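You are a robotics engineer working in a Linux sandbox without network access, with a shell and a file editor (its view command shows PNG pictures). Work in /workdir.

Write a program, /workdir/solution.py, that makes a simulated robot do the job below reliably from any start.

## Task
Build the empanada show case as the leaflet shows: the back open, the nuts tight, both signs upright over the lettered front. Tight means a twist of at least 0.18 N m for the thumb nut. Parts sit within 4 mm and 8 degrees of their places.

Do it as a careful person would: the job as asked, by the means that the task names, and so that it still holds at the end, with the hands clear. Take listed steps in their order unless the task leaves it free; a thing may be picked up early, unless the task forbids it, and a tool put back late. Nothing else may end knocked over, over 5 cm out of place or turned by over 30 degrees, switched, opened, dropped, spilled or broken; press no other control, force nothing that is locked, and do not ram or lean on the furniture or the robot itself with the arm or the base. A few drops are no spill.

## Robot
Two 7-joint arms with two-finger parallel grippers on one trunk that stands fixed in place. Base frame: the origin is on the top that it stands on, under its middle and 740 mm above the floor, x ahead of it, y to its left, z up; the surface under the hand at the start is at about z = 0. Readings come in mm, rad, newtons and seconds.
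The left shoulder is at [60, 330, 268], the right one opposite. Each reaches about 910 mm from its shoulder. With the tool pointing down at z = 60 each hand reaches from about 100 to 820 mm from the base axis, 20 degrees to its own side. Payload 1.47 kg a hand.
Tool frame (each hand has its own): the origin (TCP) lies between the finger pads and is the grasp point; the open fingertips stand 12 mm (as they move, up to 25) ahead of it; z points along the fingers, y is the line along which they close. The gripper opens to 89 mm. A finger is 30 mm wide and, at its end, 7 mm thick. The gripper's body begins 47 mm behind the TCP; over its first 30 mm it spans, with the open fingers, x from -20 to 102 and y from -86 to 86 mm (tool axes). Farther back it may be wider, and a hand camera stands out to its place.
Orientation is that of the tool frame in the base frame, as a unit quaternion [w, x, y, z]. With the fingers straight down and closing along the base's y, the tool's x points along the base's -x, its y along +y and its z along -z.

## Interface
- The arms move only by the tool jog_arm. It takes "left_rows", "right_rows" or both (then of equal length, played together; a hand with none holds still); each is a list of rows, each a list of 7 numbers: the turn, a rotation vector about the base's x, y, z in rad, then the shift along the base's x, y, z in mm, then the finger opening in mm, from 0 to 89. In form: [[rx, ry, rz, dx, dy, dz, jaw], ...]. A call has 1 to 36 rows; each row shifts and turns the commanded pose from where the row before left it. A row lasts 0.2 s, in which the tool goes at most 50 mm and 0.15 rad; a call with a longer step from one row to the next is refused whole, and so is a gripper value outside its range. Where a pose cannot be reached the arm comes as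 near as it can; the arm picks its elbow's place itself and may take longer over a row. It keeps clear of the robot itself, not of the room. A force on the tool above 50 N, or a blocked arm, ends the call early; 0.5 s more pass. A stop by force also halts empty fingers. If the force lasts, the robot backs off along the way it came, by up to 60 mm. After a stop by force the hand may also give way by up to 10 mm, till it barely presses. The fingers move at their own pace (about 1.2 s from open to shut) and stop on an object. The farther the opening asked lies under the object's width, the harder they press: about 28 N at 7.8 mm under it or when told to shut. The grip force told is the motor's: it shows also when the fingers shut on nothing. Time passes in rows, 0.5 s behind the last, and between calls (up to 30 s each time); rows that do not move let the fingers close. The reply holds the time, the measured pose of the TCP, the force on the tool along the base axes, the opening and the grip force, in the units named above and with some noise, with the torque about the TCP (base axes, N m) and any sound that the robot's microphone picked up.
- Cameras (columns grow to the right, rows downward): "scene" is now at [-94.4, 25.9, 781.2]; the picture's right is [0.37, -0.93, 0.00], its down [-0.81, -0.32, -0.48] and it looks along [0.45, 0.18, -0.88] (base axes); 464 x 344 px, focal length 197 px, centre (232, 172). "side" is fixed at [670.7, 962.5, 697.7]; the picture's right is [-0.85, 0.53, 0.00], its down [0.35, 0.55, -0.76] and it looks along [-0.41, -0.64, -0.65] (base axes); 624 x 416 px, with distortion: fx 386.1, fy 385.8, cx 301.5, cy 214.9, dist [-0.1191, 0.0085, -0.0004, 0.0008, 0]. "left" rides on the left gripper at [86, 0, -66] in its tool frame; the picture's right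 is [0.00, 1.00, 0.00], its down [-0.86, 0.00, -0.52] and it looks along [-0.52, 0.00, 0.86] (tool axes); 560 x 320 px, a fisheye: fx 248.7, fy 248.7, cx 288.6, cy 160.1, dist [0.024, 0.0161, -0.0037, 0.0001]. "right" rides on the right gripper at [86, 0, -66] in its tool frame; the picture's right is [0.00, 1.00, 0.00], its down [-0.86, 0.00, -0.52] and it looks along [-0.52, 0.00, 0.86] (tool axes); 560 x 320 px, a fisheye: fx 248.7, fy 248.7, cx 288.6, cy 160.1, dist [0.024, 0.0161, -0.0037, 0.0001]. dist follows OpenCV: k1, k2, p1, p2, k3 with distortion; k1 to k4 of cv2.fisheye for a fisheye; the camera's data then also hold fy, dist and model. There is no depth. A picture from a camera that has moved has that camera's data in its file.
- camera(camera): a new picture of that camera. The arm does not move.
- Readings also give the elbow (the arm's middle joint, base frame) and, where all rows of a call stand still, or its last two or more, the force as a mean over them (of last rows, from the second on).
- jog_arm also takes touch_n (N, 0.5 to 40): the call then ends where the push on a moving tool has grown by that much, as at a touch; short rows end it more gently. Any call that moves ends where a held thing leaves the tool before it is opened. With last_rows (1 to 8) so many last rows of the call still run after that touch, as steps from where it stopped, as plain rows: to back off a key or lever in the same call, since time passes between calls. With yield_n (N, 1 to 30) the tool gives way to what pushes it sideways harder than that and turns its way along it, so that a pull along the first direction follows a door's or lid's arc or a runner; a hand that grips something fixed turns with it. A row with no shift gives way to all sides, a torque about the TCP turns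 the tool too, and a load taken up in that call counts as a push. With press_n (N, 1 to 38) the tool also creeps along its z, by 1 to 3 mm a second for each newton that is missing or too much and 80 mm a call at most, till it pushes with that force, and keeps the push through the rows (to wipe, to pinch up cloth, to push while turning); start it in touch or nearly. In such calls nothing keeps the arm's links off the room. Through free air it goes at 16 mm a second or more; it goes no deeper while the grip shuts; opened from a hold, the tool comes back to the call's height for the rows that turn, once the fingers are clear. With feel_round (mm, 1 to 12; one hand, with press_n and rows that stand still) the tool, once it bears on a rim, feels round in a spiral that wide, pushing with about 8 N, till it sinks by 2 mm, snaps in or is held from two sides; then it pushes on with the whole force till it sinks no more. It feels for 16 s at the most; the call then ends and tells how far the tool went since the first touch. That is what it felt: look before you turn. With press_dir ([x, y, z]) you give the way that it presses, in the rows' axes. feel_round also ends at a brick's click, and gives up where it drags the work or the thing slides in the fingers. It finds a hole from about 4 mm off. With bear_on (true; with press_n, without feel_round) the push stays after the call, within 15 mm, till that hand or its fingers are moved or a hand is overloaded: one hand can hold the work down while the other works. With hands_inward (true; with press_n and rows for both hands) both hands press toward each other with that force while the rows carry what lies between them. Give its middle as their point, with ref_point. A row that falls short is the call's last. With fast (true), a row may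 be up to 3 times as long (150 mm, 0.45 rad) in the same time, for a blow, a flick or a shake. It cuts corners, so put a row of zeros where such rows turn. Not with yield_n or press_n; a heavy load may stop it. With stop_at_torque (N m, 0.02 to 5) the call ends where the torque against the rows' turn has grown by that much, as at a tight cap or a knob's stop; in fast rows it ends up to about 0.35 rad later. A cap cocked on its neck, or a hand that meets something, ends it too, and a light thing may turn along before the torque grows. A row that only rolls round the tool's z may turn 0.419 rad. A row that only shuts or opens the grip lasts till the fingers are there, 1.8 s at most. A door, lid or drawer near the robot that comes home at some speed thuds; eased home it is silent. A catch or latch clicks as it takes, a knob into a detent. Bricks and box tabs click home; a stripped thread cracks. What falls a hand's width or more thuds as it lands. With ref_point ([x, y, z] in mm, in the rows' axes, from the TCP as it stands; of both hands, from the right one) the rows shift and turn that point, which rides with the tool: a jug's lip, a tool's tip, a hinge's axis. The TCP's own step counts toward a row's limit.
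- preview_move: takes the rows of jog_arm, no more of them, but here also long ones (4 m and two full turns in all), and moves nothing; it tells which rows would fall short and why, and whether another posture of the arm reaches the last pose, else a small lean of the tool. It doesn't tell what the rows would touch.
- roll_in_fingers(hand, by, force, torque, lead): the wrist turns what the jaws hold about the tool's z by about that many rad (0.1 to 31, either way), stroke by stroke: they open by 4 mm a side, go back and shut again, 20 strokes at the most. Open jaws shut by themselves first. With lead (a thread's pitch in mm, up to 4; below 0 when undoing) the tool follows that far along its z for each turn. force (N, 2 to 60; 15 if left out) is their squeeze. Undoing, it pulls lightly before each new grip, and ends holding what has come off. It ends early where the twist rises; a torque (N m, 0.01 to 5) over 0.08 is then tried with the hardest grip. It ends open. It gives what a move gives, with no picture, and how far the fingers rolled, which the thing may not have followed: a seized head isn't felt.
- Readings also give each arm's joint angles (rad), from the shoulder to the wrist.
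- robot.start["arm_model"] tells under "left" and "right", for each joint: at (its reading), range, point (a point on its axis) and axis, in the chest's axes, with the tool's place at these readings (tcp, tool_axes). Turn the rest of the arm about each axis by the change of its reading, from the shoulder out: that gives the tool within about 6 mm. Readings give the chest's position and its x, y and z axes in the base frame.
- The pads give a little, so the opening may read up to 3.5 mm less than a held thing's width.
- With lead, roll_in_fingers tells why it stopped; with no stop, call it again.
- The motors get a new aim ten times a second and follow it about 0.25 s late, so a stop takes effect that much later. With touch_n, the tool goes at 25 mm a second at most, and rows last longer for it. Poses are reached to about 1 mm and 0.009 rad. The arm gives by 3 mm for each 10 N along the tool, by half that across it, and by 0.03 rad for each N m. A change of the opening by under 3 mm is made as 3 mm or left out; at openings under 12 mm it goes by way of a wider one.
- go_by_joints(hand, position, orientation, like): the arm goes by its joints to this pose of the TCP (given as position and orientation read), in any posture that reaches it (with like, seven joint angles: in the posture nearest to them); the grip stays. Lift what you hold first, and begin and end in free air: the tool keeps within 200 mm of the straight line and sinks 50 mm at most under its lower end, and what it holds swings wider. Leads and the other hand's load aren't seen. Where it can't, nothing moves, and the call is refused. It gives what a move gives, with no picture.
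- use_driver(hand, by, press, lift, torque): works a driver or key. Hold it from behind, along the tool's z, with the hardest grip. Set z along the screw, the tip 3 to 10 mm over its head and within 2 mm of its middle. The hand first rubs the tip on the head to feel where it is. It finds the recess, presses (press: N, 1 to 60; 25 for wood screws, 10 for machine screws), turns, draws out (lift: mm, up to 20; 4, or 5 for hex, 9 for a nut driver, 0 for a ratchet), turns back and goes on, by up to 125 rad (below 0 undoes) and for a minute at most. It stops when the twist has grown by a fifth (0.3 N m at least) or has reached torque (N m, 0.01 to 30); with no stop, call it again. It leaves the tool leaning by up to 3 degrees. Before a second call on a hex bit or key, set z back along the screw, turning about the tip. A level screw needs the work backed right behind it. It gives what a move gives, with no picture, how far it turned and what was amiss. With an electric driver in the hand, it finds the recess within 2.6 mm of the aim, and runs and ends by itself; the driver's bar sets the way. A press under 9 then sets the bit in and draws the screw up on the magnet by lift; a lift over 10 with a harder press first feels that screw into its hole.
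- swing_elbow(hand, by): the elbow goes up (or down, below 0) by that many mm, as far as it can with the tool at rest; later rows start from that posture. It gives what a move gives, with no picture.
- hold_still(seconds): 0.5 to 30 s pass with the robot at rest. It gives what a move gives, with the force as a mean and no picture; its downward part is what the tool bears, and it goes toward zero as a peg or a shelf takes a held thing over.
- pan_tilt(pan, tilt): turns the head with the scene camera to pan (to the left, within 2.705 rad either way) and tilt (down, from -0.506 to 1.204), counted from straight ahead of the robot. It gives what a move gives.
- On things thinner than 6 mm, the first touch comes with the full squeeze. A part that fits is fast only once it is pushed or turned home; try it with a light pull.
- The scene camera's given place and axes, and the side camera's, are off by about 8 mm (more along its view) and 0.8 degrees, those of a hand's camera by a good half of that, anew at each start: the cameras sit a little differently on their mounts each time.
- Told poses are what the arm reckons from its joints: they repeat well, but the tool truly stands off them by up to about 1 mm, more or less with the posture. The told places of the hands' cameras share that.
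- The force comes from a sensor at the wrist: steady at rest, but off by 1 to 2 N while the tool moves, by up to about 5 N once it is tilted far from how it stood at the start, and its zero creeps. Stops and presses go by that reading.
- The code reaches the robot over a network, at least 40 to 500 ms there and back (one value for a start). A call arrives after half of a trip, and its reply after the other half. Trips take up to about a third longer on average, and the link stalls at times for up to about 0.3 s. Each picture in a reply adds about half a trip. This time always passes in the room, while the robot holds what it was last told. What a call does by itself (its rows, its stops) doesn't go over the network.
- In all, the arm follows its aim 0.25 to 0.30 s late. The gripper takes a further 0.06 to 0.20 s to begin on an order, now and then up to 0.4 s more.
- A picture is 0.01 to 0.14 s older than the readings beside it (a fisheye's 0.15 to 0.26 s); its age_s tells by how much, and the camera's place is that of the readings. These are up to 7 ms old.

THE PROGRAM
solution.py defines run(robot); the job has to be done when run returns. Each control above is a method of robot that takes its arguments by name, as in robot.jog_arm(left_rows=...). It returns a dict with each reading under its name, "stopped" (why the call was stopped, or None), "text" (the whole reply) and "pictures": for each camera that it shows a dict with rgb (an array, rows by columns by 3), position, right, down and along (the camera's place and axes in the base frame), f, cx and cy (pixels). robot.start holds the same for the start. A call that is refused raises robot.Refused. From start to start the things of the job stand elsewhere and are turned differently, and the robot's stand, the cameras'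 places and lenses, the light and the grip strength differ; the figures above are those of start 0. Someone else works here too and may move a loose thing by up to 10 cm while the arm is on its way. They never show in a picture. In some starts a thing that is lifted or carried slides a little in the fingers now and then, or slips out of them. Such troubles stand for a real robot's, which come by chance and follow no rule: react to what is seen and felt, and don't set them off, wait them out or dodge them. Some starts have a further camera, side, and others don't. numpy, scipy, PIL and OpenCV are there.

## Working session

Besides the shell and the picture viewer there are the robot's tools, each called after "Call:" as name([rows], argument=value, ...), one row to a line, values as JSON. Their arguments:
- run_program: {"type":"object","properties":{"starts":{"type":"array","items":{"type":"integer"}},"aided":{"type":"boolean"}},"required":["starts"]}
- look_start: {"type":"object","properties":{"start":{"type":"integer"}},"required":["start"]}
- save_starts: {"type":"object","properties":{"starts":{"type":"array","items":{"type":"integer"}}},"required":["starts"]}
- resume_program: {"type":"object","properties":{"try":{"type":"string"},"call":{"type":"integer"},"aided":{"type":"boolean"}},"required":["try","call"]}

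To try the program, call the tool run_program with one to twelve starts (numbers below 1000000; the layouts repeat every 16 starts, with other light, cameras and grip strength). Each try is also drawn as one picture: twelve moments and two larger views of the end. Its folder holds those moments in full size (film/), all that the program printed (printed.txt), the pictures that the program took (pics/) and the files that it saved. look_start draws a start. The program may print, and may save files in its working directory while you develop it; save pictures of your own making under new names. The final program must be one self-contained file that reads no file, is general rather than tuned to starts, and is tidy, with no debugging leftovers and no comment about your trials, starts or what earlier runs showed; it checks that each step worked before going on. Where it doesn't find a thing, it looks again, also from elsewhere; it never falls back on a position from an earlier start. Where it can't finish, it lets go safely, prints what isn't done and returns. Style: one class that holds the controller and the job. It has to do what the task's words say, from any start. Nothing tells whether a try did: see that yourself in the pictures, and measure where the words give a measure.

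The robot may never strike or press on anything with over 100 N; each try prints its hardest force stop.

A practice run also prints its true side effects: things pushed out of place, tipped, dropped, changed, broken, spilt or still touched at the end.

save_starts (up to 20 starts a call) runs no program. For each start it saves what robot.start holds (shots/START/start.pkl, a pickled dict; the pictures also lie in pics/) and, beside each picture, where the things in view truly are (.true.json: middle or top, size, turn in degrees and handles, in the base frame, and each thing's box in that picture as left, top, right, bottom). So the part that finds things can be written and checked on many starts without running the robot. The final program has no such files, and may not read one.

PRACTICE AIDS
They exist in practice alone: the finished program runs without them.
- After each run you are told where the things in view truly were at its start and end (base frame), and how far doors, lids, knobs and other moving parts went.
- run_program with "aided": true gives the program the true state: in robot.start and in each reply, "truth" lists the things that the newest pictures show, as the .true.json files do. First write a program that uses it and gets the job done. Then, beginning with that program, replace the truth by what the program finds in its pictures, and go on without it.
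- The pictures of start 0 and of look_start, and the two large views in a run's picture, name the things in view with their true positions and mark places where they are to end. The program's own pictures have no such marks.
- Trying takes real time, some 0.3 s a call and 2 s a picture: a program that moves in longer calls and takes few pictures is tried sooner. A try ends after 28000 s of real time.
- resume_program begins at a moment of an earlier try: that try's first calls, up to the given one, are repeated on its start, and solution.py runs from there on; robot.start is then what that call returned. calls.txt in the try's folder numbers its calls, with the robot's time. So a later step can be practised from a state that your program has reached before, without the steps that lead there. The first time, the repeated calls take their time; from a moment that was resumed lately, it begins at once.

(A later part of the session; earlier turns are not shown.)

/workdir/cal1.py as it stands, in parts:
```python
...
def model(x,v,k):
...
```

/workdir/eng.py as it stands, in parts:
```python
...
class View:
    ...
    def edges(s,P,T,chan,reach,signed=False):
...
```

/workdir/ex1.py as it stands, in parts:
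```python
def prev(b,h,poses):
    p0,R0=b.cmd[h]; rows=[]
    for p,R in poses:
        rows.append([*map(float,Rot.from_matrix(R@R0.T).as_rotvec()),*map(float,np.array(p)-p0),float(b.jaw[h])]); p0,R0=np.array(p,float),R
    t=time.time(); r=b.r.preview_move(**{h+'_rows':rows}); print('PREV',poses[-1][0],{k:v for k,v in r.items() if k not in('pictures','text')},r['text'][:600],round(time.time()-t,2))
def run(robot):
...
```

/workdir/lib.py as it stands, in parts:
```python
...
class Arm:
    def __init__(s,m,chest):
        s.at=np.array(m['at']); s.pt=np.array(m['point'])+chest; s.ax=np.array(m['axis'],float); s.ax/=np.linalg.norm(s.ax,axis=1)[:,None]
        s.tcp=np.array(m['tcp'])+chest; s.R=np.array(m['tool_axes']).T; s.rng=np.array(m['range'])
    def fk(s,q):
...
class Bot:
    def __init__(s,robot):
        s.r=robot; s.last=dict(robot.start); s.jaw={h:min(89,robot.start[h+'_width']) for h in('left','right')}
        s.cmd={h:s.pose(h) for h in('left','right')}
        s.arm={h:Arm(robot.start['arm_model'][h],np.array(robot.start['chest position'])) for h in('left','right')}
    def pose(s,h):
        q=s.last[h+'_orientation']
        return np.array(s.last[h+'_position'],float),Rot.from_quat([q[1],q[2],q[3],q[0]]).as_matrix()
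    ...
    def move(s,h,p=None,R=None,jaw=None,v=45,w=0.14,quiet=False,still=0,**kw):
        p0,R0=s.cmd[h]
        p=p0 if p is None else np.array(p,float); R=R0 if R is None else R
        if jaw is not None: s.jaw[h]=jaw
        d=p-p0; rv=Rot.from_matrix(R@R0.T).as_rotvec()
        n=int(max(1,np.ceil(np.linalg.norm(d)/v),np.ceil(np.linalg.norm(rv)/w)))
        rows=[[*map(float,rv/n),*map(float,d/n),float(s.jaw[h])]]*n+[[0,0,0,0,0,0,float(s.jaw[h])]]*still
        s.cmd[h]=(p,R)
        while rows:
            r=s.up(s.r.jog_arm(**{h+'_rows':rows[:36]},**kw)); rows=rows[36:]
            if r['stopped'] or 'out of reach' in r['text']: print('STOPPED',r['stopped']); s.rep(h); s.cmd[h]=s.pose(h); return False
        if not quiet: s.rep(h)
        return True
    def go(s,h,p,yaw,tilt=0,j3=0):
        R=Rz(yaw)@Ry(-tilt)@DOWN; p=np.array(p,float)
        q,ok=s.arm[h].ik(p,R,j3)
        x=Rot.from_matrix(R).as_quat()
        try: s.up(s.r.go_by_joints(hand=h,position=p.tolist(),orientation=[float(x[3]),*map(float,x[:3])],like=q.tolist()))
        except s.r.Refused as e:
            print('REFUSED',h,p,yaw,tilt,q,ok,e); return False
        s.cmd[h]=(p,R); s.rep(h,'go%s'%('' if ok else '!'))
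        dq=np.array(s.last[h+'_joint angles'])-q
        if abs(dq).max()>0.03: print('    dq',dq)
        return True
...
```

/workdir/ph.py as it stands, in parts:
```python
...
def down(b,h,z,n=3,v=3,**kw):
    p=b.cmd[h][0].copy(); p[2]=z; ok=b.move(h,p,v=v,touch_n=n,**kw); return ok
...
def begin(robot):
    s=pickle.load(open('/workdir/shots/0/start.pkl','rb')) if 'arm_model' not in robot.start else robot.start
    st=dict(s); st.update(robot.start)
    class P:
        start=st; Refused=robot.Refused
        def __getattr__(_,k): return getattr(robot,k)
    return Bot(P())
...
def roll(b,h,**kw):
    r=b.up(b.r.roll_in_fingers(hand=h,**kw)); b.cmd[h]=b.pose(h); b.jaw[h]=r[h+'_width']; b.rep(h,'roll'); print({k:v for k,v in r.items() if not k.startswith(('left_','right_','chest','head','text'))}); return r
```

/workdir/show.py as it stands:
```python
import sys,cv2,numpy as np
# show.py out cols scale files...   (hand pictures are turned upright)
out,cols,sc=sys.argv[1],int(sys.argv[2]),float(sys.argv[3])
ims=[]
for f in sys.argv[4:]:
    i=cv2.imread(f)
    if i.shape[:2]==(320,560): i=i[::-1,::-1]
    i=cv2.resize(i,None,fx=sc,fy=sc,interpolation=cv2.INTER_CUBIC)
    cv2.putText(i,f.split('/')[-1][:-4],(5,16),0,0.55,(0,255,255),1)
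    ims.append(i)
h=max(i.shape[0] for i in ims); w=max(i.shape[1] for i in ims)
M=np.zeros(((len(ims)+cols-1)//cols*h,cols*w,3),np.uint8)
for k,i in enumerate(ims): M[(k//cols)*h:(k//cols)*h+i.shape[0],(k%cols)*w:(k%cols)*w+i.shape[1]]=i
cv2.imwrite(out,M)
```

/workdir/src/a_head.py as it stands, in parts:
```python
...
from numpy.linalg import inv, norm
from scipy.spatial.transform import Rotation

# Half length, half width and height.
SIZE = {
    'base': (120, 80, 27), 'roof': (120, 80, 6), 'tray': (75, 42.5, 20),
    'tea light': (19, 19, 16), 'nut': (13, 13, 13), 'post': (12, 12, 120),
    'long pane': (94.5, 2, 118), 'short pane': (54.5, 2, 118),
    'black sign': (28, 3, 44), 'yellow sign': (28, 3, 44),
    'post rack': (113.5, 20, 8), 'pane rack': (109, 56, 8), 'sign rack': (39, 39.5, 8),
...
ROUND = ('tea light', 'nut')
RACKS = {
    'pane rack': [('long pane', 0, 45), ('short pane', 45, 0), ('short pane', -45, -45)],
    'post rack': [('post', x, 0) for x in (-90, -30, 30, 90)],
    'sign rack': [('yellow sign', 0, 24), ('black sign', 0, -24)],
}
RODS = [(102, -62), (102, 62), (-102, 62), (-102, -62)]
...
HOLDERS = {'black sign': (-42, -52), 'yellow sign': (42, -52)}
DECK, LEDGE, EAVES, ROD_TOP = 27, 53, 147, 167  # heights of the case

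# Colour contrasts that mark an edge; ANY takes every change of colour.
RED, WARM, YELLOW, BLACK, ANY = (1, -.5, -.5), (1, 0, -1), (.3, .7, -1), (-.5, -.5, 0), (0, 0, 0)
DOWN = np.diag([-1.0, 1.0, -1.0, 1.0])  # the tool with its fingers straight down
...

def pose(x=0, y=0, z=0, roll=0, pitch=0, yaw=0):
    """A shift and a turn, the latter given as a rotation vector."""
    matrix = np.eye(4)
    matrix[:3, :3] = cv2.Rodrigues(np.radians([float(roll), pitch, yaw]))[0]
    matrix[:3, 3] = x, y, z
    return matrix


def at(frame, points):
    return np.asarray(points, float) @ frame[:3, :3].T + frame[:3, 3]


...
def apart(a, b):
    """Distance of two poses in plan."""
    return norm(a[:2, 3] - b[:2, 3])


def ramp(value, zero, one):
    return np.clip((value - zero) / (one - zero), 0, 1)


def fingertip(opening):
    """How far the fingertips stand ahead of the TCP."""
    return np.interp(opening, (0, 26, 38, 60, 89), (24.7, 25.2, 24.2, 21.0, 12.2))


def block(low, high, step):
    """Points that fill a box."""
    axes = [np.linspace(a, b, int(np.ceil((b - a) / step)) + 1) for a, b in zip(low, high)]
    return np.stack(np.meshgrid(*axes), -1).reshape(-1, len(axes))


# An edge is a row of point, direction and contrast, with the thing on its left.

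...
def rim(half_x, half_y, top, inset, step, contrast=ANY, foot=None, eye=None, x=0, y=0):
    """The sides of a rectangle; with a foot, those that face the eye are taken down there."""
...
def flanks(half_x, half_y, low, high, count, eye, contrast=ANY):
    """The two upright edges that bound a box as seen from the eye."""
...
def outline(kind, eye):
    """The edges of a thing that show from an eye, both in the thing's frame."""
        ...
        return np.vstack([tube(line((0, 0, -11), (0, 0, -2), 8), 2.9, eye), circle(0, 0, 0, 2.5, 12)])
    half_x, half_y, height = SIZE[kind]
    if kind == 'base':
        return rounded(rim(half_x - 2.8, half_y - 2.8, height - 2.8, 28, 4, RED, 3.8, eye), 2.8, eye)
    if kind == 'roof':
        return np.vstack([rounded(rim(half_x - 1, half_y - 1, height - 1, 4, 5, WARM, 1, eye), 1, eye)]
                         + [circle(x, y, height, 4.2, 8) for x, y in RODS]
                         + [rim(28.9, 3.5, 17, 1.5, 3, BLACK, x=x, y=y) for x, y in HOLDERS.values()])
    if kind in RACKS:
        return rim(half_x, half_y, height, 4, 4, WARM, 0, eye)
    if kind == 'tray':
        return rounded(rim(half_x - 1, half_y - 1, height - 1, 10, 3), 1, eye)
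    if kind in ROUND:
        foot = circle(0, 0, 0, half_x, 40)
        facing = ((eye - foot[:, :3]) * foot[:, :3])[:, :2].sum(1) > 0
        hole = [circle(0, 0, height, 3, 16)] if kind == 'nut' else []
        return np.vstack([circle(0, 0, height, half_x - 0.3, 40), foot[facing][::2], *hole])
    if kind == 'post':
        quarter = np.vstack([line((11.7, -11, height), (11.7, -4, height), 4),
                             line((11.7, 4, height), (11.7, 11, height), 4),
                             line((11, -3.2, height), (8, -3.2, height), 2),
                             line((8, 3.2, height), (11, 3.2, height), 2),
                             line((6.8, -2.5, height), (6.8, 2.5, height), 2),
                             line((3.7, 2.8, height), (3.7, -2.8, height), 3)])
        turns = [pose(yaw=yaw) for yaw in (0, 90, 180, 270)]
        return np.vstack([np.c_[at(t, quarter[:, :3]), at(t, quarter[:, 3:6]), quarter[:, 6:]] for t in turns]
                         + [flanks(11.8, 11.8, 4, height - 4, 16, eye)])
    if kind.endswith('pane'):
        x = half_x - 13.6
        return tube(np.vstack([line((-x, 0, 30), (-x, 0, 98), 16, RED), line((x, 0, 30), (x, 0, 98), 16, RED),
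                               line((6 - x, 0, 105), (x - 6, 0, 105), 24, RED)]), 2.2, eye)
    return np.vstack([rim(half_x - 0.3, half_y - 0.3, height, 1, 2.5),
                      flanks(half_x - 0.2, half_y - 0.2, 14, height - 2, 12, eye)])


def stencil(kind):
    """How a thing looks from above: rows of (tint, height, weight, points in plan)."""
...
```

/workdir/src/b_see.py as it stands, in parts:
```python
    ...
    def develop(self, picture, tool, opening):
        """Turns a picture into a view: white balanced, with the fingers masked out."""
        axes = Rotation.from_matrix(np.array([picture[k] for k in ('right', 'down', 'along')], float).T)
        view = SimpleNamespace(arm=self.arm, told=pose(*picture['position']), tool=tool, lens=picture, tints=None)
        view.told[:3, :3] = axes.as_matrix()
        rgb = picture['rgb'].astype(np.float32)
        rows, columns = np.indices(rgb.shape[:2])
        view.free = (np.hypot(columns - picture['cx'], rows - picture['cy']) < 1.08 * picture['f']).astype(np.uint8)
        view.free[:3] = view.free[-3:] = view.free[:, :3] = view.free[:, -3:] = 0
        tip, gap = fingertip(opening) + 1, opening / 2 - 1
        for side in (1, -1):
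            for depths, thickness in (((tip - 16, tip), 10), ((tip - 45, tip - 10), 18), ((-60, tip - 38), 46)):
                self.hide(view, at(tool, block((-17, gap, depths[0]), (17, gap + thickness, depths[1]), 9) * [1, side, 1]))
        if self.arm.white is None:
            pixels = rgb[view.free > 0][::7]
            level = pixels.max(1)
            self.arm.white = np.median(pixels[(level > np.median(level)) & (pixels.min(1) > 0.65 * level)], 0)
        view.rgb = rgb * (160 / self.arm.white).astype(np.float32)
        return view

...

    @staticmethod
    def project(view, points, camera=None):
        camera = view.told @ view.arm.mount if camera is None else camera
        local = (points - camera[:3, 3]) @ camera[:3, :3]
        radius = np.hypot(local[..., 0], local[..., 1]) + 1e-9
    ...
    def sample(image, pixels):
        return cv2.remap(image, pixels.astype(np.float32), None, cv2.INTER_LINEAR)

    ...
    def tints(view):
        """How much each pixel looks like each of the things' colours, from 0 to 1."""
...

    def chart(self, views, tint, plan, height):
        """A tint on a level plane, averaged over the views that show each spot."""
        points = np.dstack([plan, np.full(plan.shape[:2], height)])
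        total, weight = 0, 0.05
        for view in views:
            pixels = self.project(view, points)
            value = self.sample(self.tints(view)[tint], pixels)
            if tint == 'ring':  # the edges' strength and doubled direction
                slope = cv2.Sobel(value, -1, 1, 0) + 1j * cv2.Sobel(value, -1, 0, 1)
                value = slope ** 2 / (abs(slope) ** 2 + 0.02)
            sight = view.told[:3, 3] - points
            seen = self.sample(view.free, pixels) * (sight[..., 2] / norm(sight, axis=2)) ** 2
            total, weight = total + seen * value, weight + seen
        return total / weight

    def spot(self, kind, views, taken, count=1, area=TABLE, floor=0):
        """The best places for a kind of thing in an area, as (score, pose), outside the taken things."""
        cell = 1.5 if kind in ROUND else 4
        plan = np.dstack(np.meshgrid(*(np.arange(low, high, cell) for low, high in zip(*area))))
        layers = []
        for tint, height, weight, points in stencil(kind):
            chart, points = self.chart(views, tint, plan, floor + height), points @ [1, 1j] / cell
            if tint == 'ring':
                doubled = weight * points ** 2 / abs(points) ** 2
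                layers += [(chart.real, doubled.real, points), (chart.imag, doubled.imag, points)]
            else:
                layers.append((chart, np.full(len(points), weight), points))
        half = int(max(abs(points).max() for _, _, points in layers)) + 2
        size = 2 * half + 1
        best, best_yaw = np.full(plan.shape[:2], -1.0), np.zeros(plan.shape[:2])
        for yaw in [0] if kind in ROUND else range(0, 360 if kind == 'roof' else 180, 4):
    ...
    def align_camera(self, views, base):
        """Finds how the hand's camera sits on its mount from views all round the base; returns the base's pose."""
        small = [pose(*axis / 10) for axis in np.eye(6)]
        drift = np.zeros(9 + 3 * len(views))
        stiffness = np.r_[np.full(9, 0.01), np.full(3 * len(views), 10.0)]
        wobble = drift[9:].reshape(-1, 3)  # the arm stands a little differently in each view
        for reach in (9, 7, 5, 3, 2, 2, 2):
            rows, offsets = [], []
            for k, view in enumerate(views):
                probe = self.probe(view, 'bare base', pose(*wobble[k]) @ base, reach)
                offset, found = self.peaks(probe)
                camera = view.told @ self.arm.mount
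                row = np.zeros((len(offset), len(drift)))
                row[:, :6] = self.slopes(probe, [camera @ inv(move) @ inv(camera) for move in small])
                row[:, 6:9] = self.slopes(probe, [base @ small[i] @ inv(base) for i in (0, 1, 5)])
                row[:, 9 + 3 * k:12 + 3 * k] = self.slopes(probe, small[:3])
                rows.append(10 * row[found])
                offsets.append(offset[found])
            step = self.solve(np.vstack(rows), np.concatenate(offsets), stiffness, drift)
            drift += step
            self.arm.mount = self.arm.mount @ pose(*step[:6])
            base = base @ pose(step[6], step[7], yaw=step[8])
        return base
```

View /workdir/v/a.png

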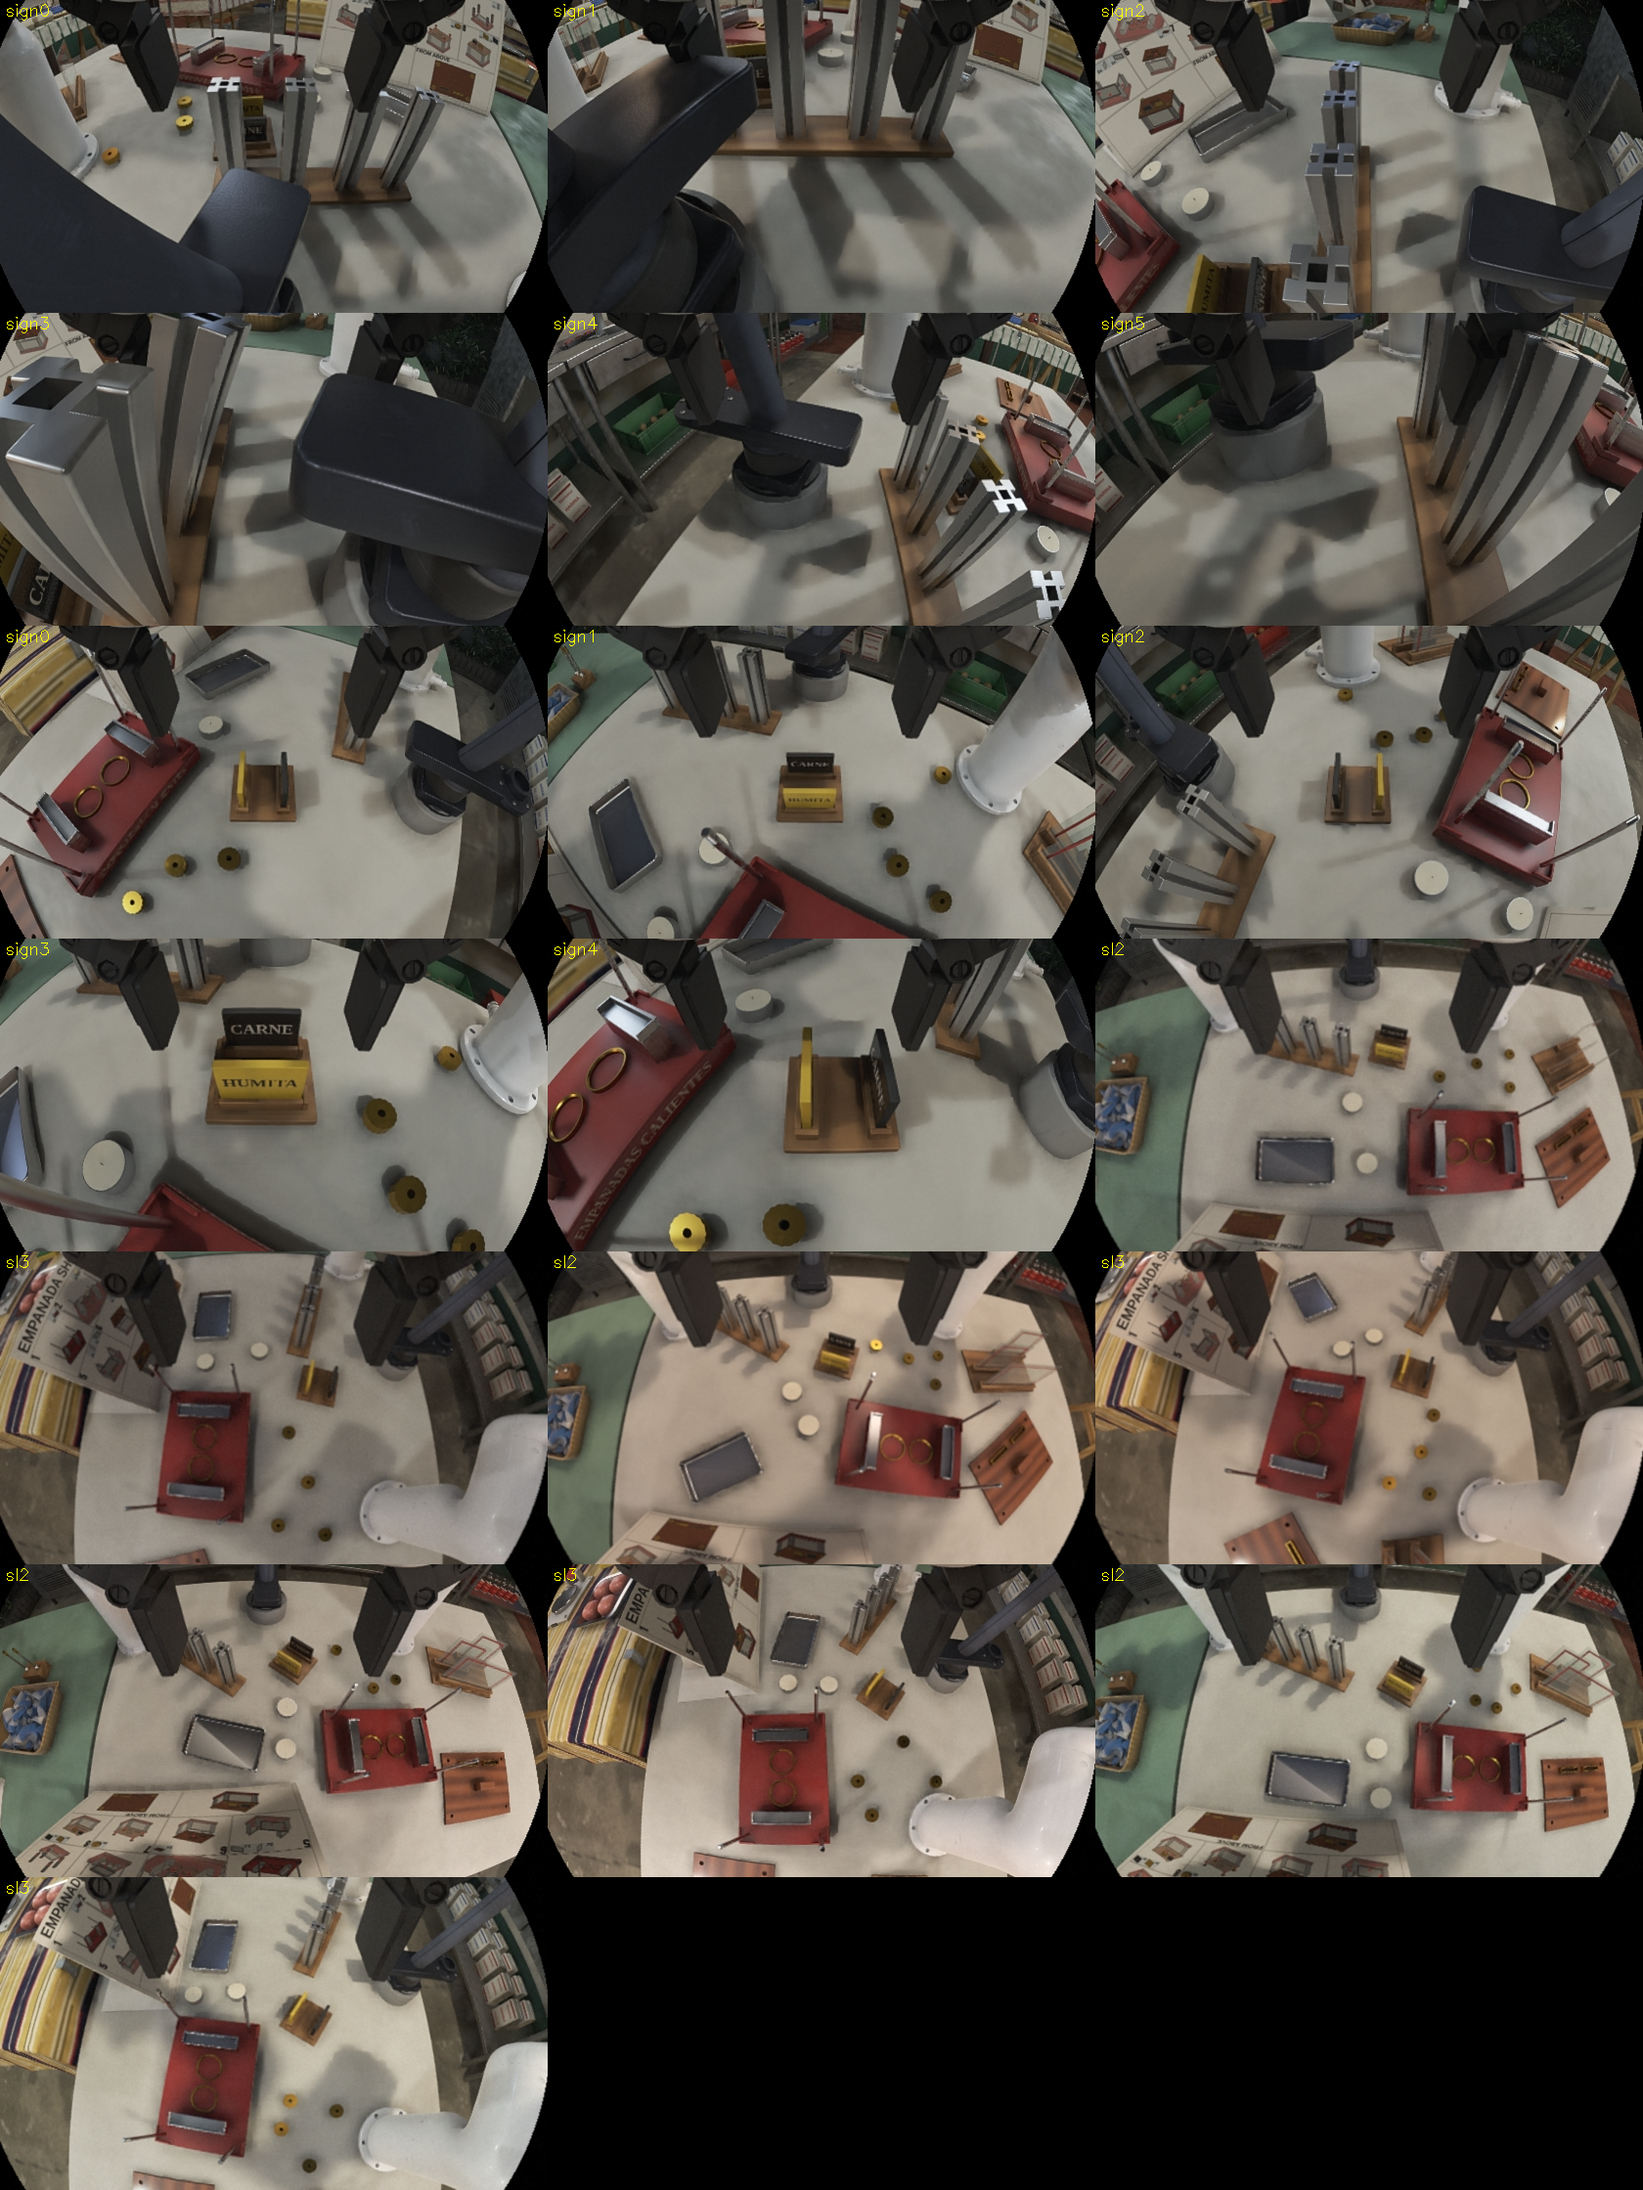

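```bash
cd /workdir && df -h . | tail -1 && du -sh runs && ls runs/012_start1/pics | head -5 && python3 - <<'E'
s=open('src/a_head.py').read()
s=s.replace("from scipy.spatial.transform import Rotation\n","from scipy.optimize import least_squares\nfrom scipy.spatial.transform import Rotation\n")
s=s.replace('''DECK, LEDGE, EAVES, ROD_TOP = 27, 53, 147, 167  # heights of the case
''','''DECK, LEDGE, EAVES, ROOF_TOP, ROD_TOP = 27, 53, 147, 153, 167  # heights of the case
PITCH = 1.0  # of the rods' thread
TIGHT = 0.27  # N m

# Height of the TCP over the thing's underside, its width there, and the opening to come with.
GRASP = {
    'tea light': (31, 38, 58), 'tray': (18, 85, 89), 'post': (114, 24, 44),
    'long pane': (113, 4, 26), 'short pane': (113, 4, 26), 'roof': (36, 20, 46),
    'nut': (29, 26, 46), 'black sign': (52, 6, 26), 'yellow sign': (52, 6, 26),
}
CRUISE = 315  # height at which the TCP crosses the table
SURVEY = [(400, 560, 180), (300, 400, 90), (400, 300, 180), (300, 200, -90),
          (220, -20, -90), (300, -170, 180), (380, 0, 180)]  # x, y and yaw of the hand
''')
s=s.replace('''def pose(x=0''','''class Trouble(Exception):
    """A step did not go as planned."""


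def pose(x=0''',1)
s=s.replace('''def ramp(''','''def difference(a, b):
    """The shift and the rotation vector that lead from pose a to pose b."""
    return np.r_[b[:3, 3] - a[:3, 3], Rotation.from_matrix(b[:3, :3] @ a[:3, :3].T).as_rotvec(degrees=True)]


def between(a, b, share):
    change = share * difference(a, b)
    result = pose(0, 0, 0, *change[3:]) @ a
    result[:3, 3] = a[:3, 3] + change[:3]
    return result


def turns(kind):
    """The turns about the upright after which a thing has the same outline."""
    return range(0, 360, 15 if kind in ROUND else 90 if kind in ('post', 'sign rack') else 180)


def ramp(''',1)
s=s.replace('''# An edge is a row''','''def hand_points(opening):
    """Points that fill the hand and its camera, in the tool's frame."""
    gap, tip = opening / 2, fingertip(opening)
    finger = np.vstack([block((-15, gap, tip - 14), (15, gap + 8, tip), 6),
                        block((-15, gap, tip - 40), (15, gap + 16, tip - 14), 8),
                        block((-15, gap, -47), (15, gap + 44, tip - 42), 8)])
    boxes = [((-22, -42 - gap, -77), (22, 42 + gap, -47)), ((-42, -58, -250), (42, 58, -77)),
             ((70, -17, -100), (115, 17, -47)), ((-57, -20, -135), (100, 20, -77))]
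    return np.vstack([finger, finger * [1, -1, 1], *(block(low, high, 10) for low, high in boxes)])


def bulk(kind):
    """Upright boxes that hold a thing: rows of x, y, half length, half width and height."""
    boxes = [(0, 0, *SIZE[kind])]
    if kind == 'base':
        boxes += [(x, y, 3, 3, ROD_TOP) for x, y in RODS] + [(x, 0, 12, 48, LEDGE + 9) for x in (-70, 70)]
    if kind == 'roof':
        boxes += [(0, 0, 28, 10, 34)] + [(x, y, 32, 7, 17) for x, y in HOLDERS.values()]
    return boxes


def moved(frame, edges):
    return np.c_[at(frame, edges[:, :3]), edges[:, 3:6] @ frame[:3, :3].T, edges[:, 6:]]


# An edge is a row''',1)
a=s.index("    if kind in RACKS:\n        return rim"); b=s.index("    if kind == 'tray':")
s=s[:a]+'''    if kind in RACKS:
        slots = [(part, pose(x, y, height)) for part, x, y in RACKS[kind]]
        return np.vstack([rim(half_x, half_y, height, 4, 4, WARM, 0, eye)]
                         + [moved(slot, outline(part, at(inv(slot), eye)))[::2] for part, slot in slots])
'''+s[b:]
a=s.index("        turns = [pose(yaw=yaw)"); b=s.index("    if kind.endswith('pane'):")
s=s[:a]+'''        return np.vstack([moved(pose(yaw=turn), quarter) for turn in turns(kind)]
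                         + [flanks(11.8, 11.8, 4, height - 4, 16, eye)])
'''+s[b:]
s=s.replace('''    return np.vstack([rim(half_x - 0.3, half_y - 0.3, height, 1, 2.5),
                      flanks(half_x - 0.2, half_y - 0.2, 14, height - 2, 12, eye)])''','''    contrast = YELLOW if kind == 'yellow sign' else BLACK
    top = rim(half_x - 0.3, half_y - 0.3, height, 1, 2.5, contrast)
    far = np.cross(top[:, 3:6], eye - top[:, :3])[:, 2] > 0
    return np.vstack([top[far], flanks(half_x - 0.2, half_y - 0.2, 14, height - 2, 12, eye, contrast)])''')
open('src/a_head.py','w').write(s)

s=open('src/b_see.py').read()
s=s.replace("SimpleNamespace(arm=self.arm, told","SimpleNamespace(told").replace("self.arm.white","self.white").replace("self.arm.mount","self.mount")
s=s.replace('''    @staticmethod
    def project(view, points, camera=None):
        camera = view.told @ view.arm.mount if camera is None else camera
''','''    def project(self, view, points):
        camera = view.told @ self.mount
''')
s=s.replace('''        points = np.dstack([plan, np.full(plan.shape[:2], height)])
        total, weight = 0, 0.05
        for view in views:
            pixels = self.project(view, points)
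            value = self.sample(self.tints(view)[tint], pixels)
            if tint == 'ring':  # the edges' strength and doubled direction
                slope = cv2.Sobel(value, -1, 1, 0) + 1j * cv2.Sobel(value, -1, 0, 1)
                value = slope ** 2 / (abs(slope) ** 2 + 0.02)
            sight = view.told[:3, 3] - points
            seen = self.sample(view.free, pixels) * (sight[..., 2] / norm(sight, axis=2)) ** 2
            total, weight = total + seen * value, weight + seen
        return total / weight
''','''        points = np.dstack([plan, np.full(plan.shape[:2], height)])
        totals, weight = dict.fromkeys(names, 0), 0.05
        for view in views:
            pixels, sight = self.project(view, points), view.told[:3, 3] - points
            seen = self.sample(view.free, pixels) * sight[..., 2] ** 2 / (sight ** 2).sum(2)
            weight += seen
            for name in names:
                value = self.sample(self.tints(view)[name], pixels)
                if name == 'ring':  # the edges' strength and doubled direction
                    slope = cv2.Sobel(value, -1, 1, 0) + 1j * cv2.Sobel(value, -1, 0, 1)
                    value = slope ** 2 / (abs(slope) ** 2 + 0.02)
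                totals[name] += seen * value
        return {name: total / weight for name, total in totals.items()}
''').replace('''def chart(self, views, tint, plan, height):
        """A tint on a level plane,''','''def chart(self, views, names, plan, height):
        """Tints on a level plane,''')
s=s.replace('''        layers = []
        for tint, height, weight, points in stencil(kind):
            chart, points = self.chart(views, tint, plan, floor + height), points @ [1, 1j] / cell
''','''        rows, layers = stencil(kind), []
        charts = {height: self.chart(views, {row[0] for row in rows if row[1] == height}, plan, floor + height)
                  for height in {row[1] for row in rows}}
        for tint, height, weight, points in rows:
            chart, points = charts[height][tint], points @ [1, 1j] / cell
''')
open('src/b_see.py','w').write(s)
E
cat > src/b_move.py <<'E'


class Builder:
    """Does the job with the left hand; the right one stays out of the way."""

    def __init__(self, robot):
        self.robot = robot
        self.reading = dict(robot.start)
        self.mount = np.eye(4)  # the camera's true place, seen from the told one
        self.white = None  # the camera's colour cast
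        self.case = None  # pose of the base
        self.bench = None  # a free patch of the table
        self.loose, self.built = [], []  # things on the table, and on the case in its frame
        self.held = self.hold = None  # the thing in the hand, and its pose in the tool's frame
        self.use('left')

    # ---------------------------------------------------------------- moving

    def use(self, hand):
        self.hand, self.model = hand, self.robot.start['arm_model'][hand]
        self.shoulder = np.add(self.robot.start['chest position'], self.model['point'][0])
        self.aim, self.jaw = self.tool(), min(self.read('width'), 89)

    def call(self, control, **arguments):
        reply = getattr(self.robot, control)(**arguments)
        self.reading.update(reply)
        return reply

    def read(self, name):
        return self.reading[f'{self.hand}_{name}']

    def tool(self):
        """The measured pose of the tool."""
        tool = pose(*self.read('position'))
        tool[:3, :3] = Rotation.from_quat(np.roll(self.read('orientation'), -1)).as_matrix()
        return tool

    def rows(self, path, jaws):
        changes = [difference(a, b) for a, b in zip([self.aim, *path], path)]
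        return [np.r_[np.radians(c[3:]), c[:3], jaw].tolist() for c, jaw in zip(changes, jaws)]

    def follow(self, path, jaws=None, **options):
        """Leads the tool through a path of one pose a row; tells whether nothing stopped it."""
        jaws = jaws or [self.jaw] * len(path)
        for first in range(0, len(path), 36):
            start, part = self.aim, path[first:first + 36]
            reply = self.call('jog_arm', **{f'{self.hand}_rows': self.rows(part, jaws[first:])}, **options)
            self.aim, self.jaw = part[-1], jaws[first + len(part) - 1]
            short = 'out of reach' in reply['text']
            if "on the row's line" in reply['text']:
                passed = [between(a, b, k / 20) for a, b in zip([start, *part], part) for k in range(21)]
                self.aim = min(passed, key=lambda where: norm(difference(where, self.tool())))
            elif reply['stopped'] or short or 'press_n' in options:
                self.aim = self.tool()
            if self.held and not self.gripping(self.held.kind):
                raise Trouble(f'the {self.held.kind} left the fingers')
            if short:
                raise Trouble('the arm could not reach')
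            if reply['stopped']:
                return False
        return True

    def straight(self, target, step):
        change = difference(self.aim, target)
        count = int(max(norm(change[:3]) / step, norm(change[3:]) / min(step, 8))) + 1
        return [between(self.aim, target, (k + 1) / count) for k in range(count)]

    def move(self, target, step=40):
        """Moves straight through free air."""
        if not self.follow(self.straight(target, step)):
            raise Trouble('the hand met something')

    def touch(self, target, force=3, step=3):
        """Moves slowly and straight; tells whether the tool touched something on its way."""
        return not self.follow(self.straight(target, step), touch_n=force)

    def feel(self, radius):
        """Feels round for the way in, pressing down."""
        self.follow([self.aim] * 3, press_n=8, feel_round=radius)

    def grip(self, opening):
        self.follow([self.aim], [float(np.clip(opening, 0, 89))])

    def gripping(self, kind):
        return -2.5 < self.read('width') - GRASP[kind][1] < 2

    @staticmethod
    def backed(tool):
        """The tool drawn back along its fingers to cruising height."""
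        return tool @ pose(z=min(0, (CRUISE - tool[2, 3]) / tool[2, 2]))

    def polar(self, tool):
        """A pose as bearing and distance from the shoulder, height, and twist of the wrist."""
        x, y = tool[:2, 3] - self.shoulder[:2]
        bearing, yaw = np.degrees([np.arctan2(y, x), np.arctan2(-tool[0, 1], tool[1, 1])])
        return np.array([bearing, np.hypot(x, y), tool[2, 3], (yaw - bearing) % 360 - 180])

    def upright(self, bearing, distance, height, twist):
        return (pose(*self.shoulder[:2], yaw=bearing) @ pose(distance, 0, height, yaw=twist + 180)) @ DOWN

    def posture(self, target):
        """Joint angles for a pose, with the elbow over the line from shoulder to hand."""
        points, axes = np.array(self.model['point']), np.array(self.model['axis'])
        home = pose(*self.model['tcp'])
        home[:3, :3] = np.transpose(self.model['tool_axes'])

        def miss(angles):
            arm = pose(*self.robot.start['chest position'])
            for turn, point, axis in zip(np.degrees(angles - self.model['at']), points, axes):
                arm = arm @ pose(*point, *turn * axis) @ pose(*-point)
            return np.r_[((arm @ home - target) / [1, 1, 1, 300]).ravel(), angles[2]]

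        bearing, _, _, twist = np.radians(self.polar(target))
        return least_squares(miss, [bearing * axes[0, 2], 0, 0, 1.8, 0, 1.4, twist * axes[6, 2]]).x

    def rise(self):
        if self.aim[2, 3] < CRUISE - 1:
            self.move(self.backed(self.aim))

    def travel(self, target):
        """Rises, then crosses the table to a high pose: by the joints, or with a load in an even sweep."""
        self.rise()
        if not self.held:
            turn = np.roll(Rotation.from_matrix(target[:3, :3]).as_quat(), 1)
            try:
                stopped = self.call('go_by_joints', hand=self.hand, position=target[:3, 3].tolist(),
                                    orientation=turn.tolist(), like=self.posture(target).tolist())['stopped']
                self.aim = self.tool() if stopped else target
                if not stopped:
                    return
            except self.robot.Refused:
                pass
        start, end = self.polar(self.aim), self.polar(target)
        leans = inv(self.upright(*start)) @ self.aim, inv(self.upright(*end)) @ target

        def sweep(shares):
            return [self.upright(*start + share * (end - start)) @ between(*leans, share) for share in shares]

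        coarse = sweep(np.linspace(0, 1, 11))
        pace = max(max(norm(change[:3]) / 46, norm(change[3:]) / 8) for change in map(difference, coarse, coarse[1:]))
        speeds = np.r_[0.3, 0.7, np.ones(max(0, int(10 * pace))), 0.7, 0.3]
        if not self.follow(sweep(np.cumsum(speeds) / speeds.sum())):
            raise Trouble('the hand met something')

    # ---------------------------------------------------------------- choosing poses

    def clearance(self, tool, opening, ignore):
        """The room that the hand has in a pose, from the table, the robot's feet and the things."""
        points = at(tool, hand_points(opening))
        room = [points[points[:, 2] < tool[2, 3] + 100, 2][12 ** 2:].min(initial=99) * 0 + 99]
        things = [(thing.kind, thing.where) for thing in self.loose if thing is not ignore]
        things += [(thing.kind, self.case @ thing.where) for thing in self.built] + [('base', self.case)]
        for kind, where in things:
            if apart(where, tool) < 380:
                local = at(inv(where), points)
                room += [(abs(local - [x, y, -999]) - [half_x, half_y, top + 999]).max(1).min()
                         for x, y, half_x, half_y, top in bulk(kind)]
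        for x, y, radius, top in self.feet():
            room.append(np.maximum(norm(points[:, :2] - [x, y], axis=1) - radius, points[:, 2] - top).min())
        room.append(at(tool, [115, 0, -47])[2])
        return min(room)

    def feet(self):
        """The robot's own upright parts: x, y, radius and height."""
        x, y, z = self.shoulder
        return [(x, y, 50, z + 60), (x, y, 64, 12), (x, -y, 50, z + 60), (0, 0, 25, 800), (20, 0, 55, 115)]

    def strain(self, tool):
        """How ill a pose suits the arm, in the same coin as millimetres of missing room."""
        flange = at(tool, [0, 0, -247]) - self.shoulder
        outward = np.r_[flange[:2], 0] - tool[:3, 2] * (flange[:2] @ tool[:2, 2])
        reach = norm(flange - 76 * outward / norm(outward))
        twist = abs(self.polar(tool)[3])
        return max(0, 165 - reach) / 2 + max(0, reach - 630) * 2 + max(0, twist - 150) + 99 * (twist > 168)

    def ranked(self, tools, opening, ignore=None):
        """Poses of the tool, best first: with room, easy for the arm, upright, and the camera away from the leaflet."""
        def cost(tool):
            way = [between(tool, self.backed(tool), share) for share in ((0, 1) if tool[2, 2] < -0.999 else (0, .2, .5, 1))]
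            room = min(self.clearance(where, opening, ignore) for where in way[:-1])
            lean = np.degrees(np.arccos(min(1, -tool[2, 2])))
            return (max(0, 20 - room) + 6 * max(0, 4 - room) + max(map(self.strain, way))
                    + 12 * (lean > 8) + lean / 5 + 6 * max(0, tool[0, 0]) * ramp(tool[0, 3], 250, 350)
                    + abs(self.polar(tool)[3] - self.polar(self.aim)[3]) / 120)

        return sorted(tools, key=cost)

    def reachable(self, tool):
        rows = self.rows(self.straight(tool, 40), itertools.repeat(self.jaw))
        return 'every row is in reach' in self.call('preview_move', **{f'{self.hand}_rows': rows})['text']

    def go_over(self, tools, opening, ignore=None):
        """Brings the hand high over the best of some poses that it can reach, and returns that pose."""
        for tool in self.ranked(tools, opening, ignore)[:6]:
            self.travel(self.backed(tool))
            if self.reachable(tool):
                return tool
        raise Trouble('the arm could not reach')
E
python3 - <<'E'
s=open('/workdir/src/b_move.py').read()
s=s.replace("        room = [points[points[:, 2] < tool[2, 3] + 100, 2][12 ** 2:].min(initial=99) * 0 + 99]\n","        room = [at(tool, [115, 0, -47])[2]]  # under the camera\n").replace("        room.append(at(tool, [115, 0, -47])[2])\n","")
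open('/workdir/src/b_move.py','w').write(s)
E
git init -q . 2>/dev/null; echo ok
```

```text
/dev/vda        252G  2.1G   80G   3% /
614M	runs
000_left.json
000_left.png
000_right.json
000_right.png
000_scene.json
ok
```

```bash
cd /workdir && ls runs/008_start0/pane*.png runs/009_start0/pane*.png | xargs -n1 basename | tr '\n' ' '; python3 show.py v/a.png 3 1.1 runs/008_start0/pane_{pre0,held0,show0a,pre2,held2,in0}.png runs/009_start0/pane_{over0,corner0,held2}.png
```

```text
pane_grip0.png pane_grip1.png pane_grip2.png pane_held0.png pane_held1.png pane_held2.png pane_in0.png pane_in1.png pane_in2.png pane_over0.png pane_over1.png pane_over2.png pane_pre0.png pane_pre1.png pane_pre2.png pane_show0a.png pane_show0b.png pane_show1a.png pane_show1b.png pane_show2a.png pane_show2b.png pane_stuck1.png pane_corner0.png pane_corner1.png pane_corner2.png pane_held0.png pane_held1.png pane_held2.png pane_in0.png pane_in1.png pane_in2.png pane_over0.png pane_over1.png pane_over2.png 
```

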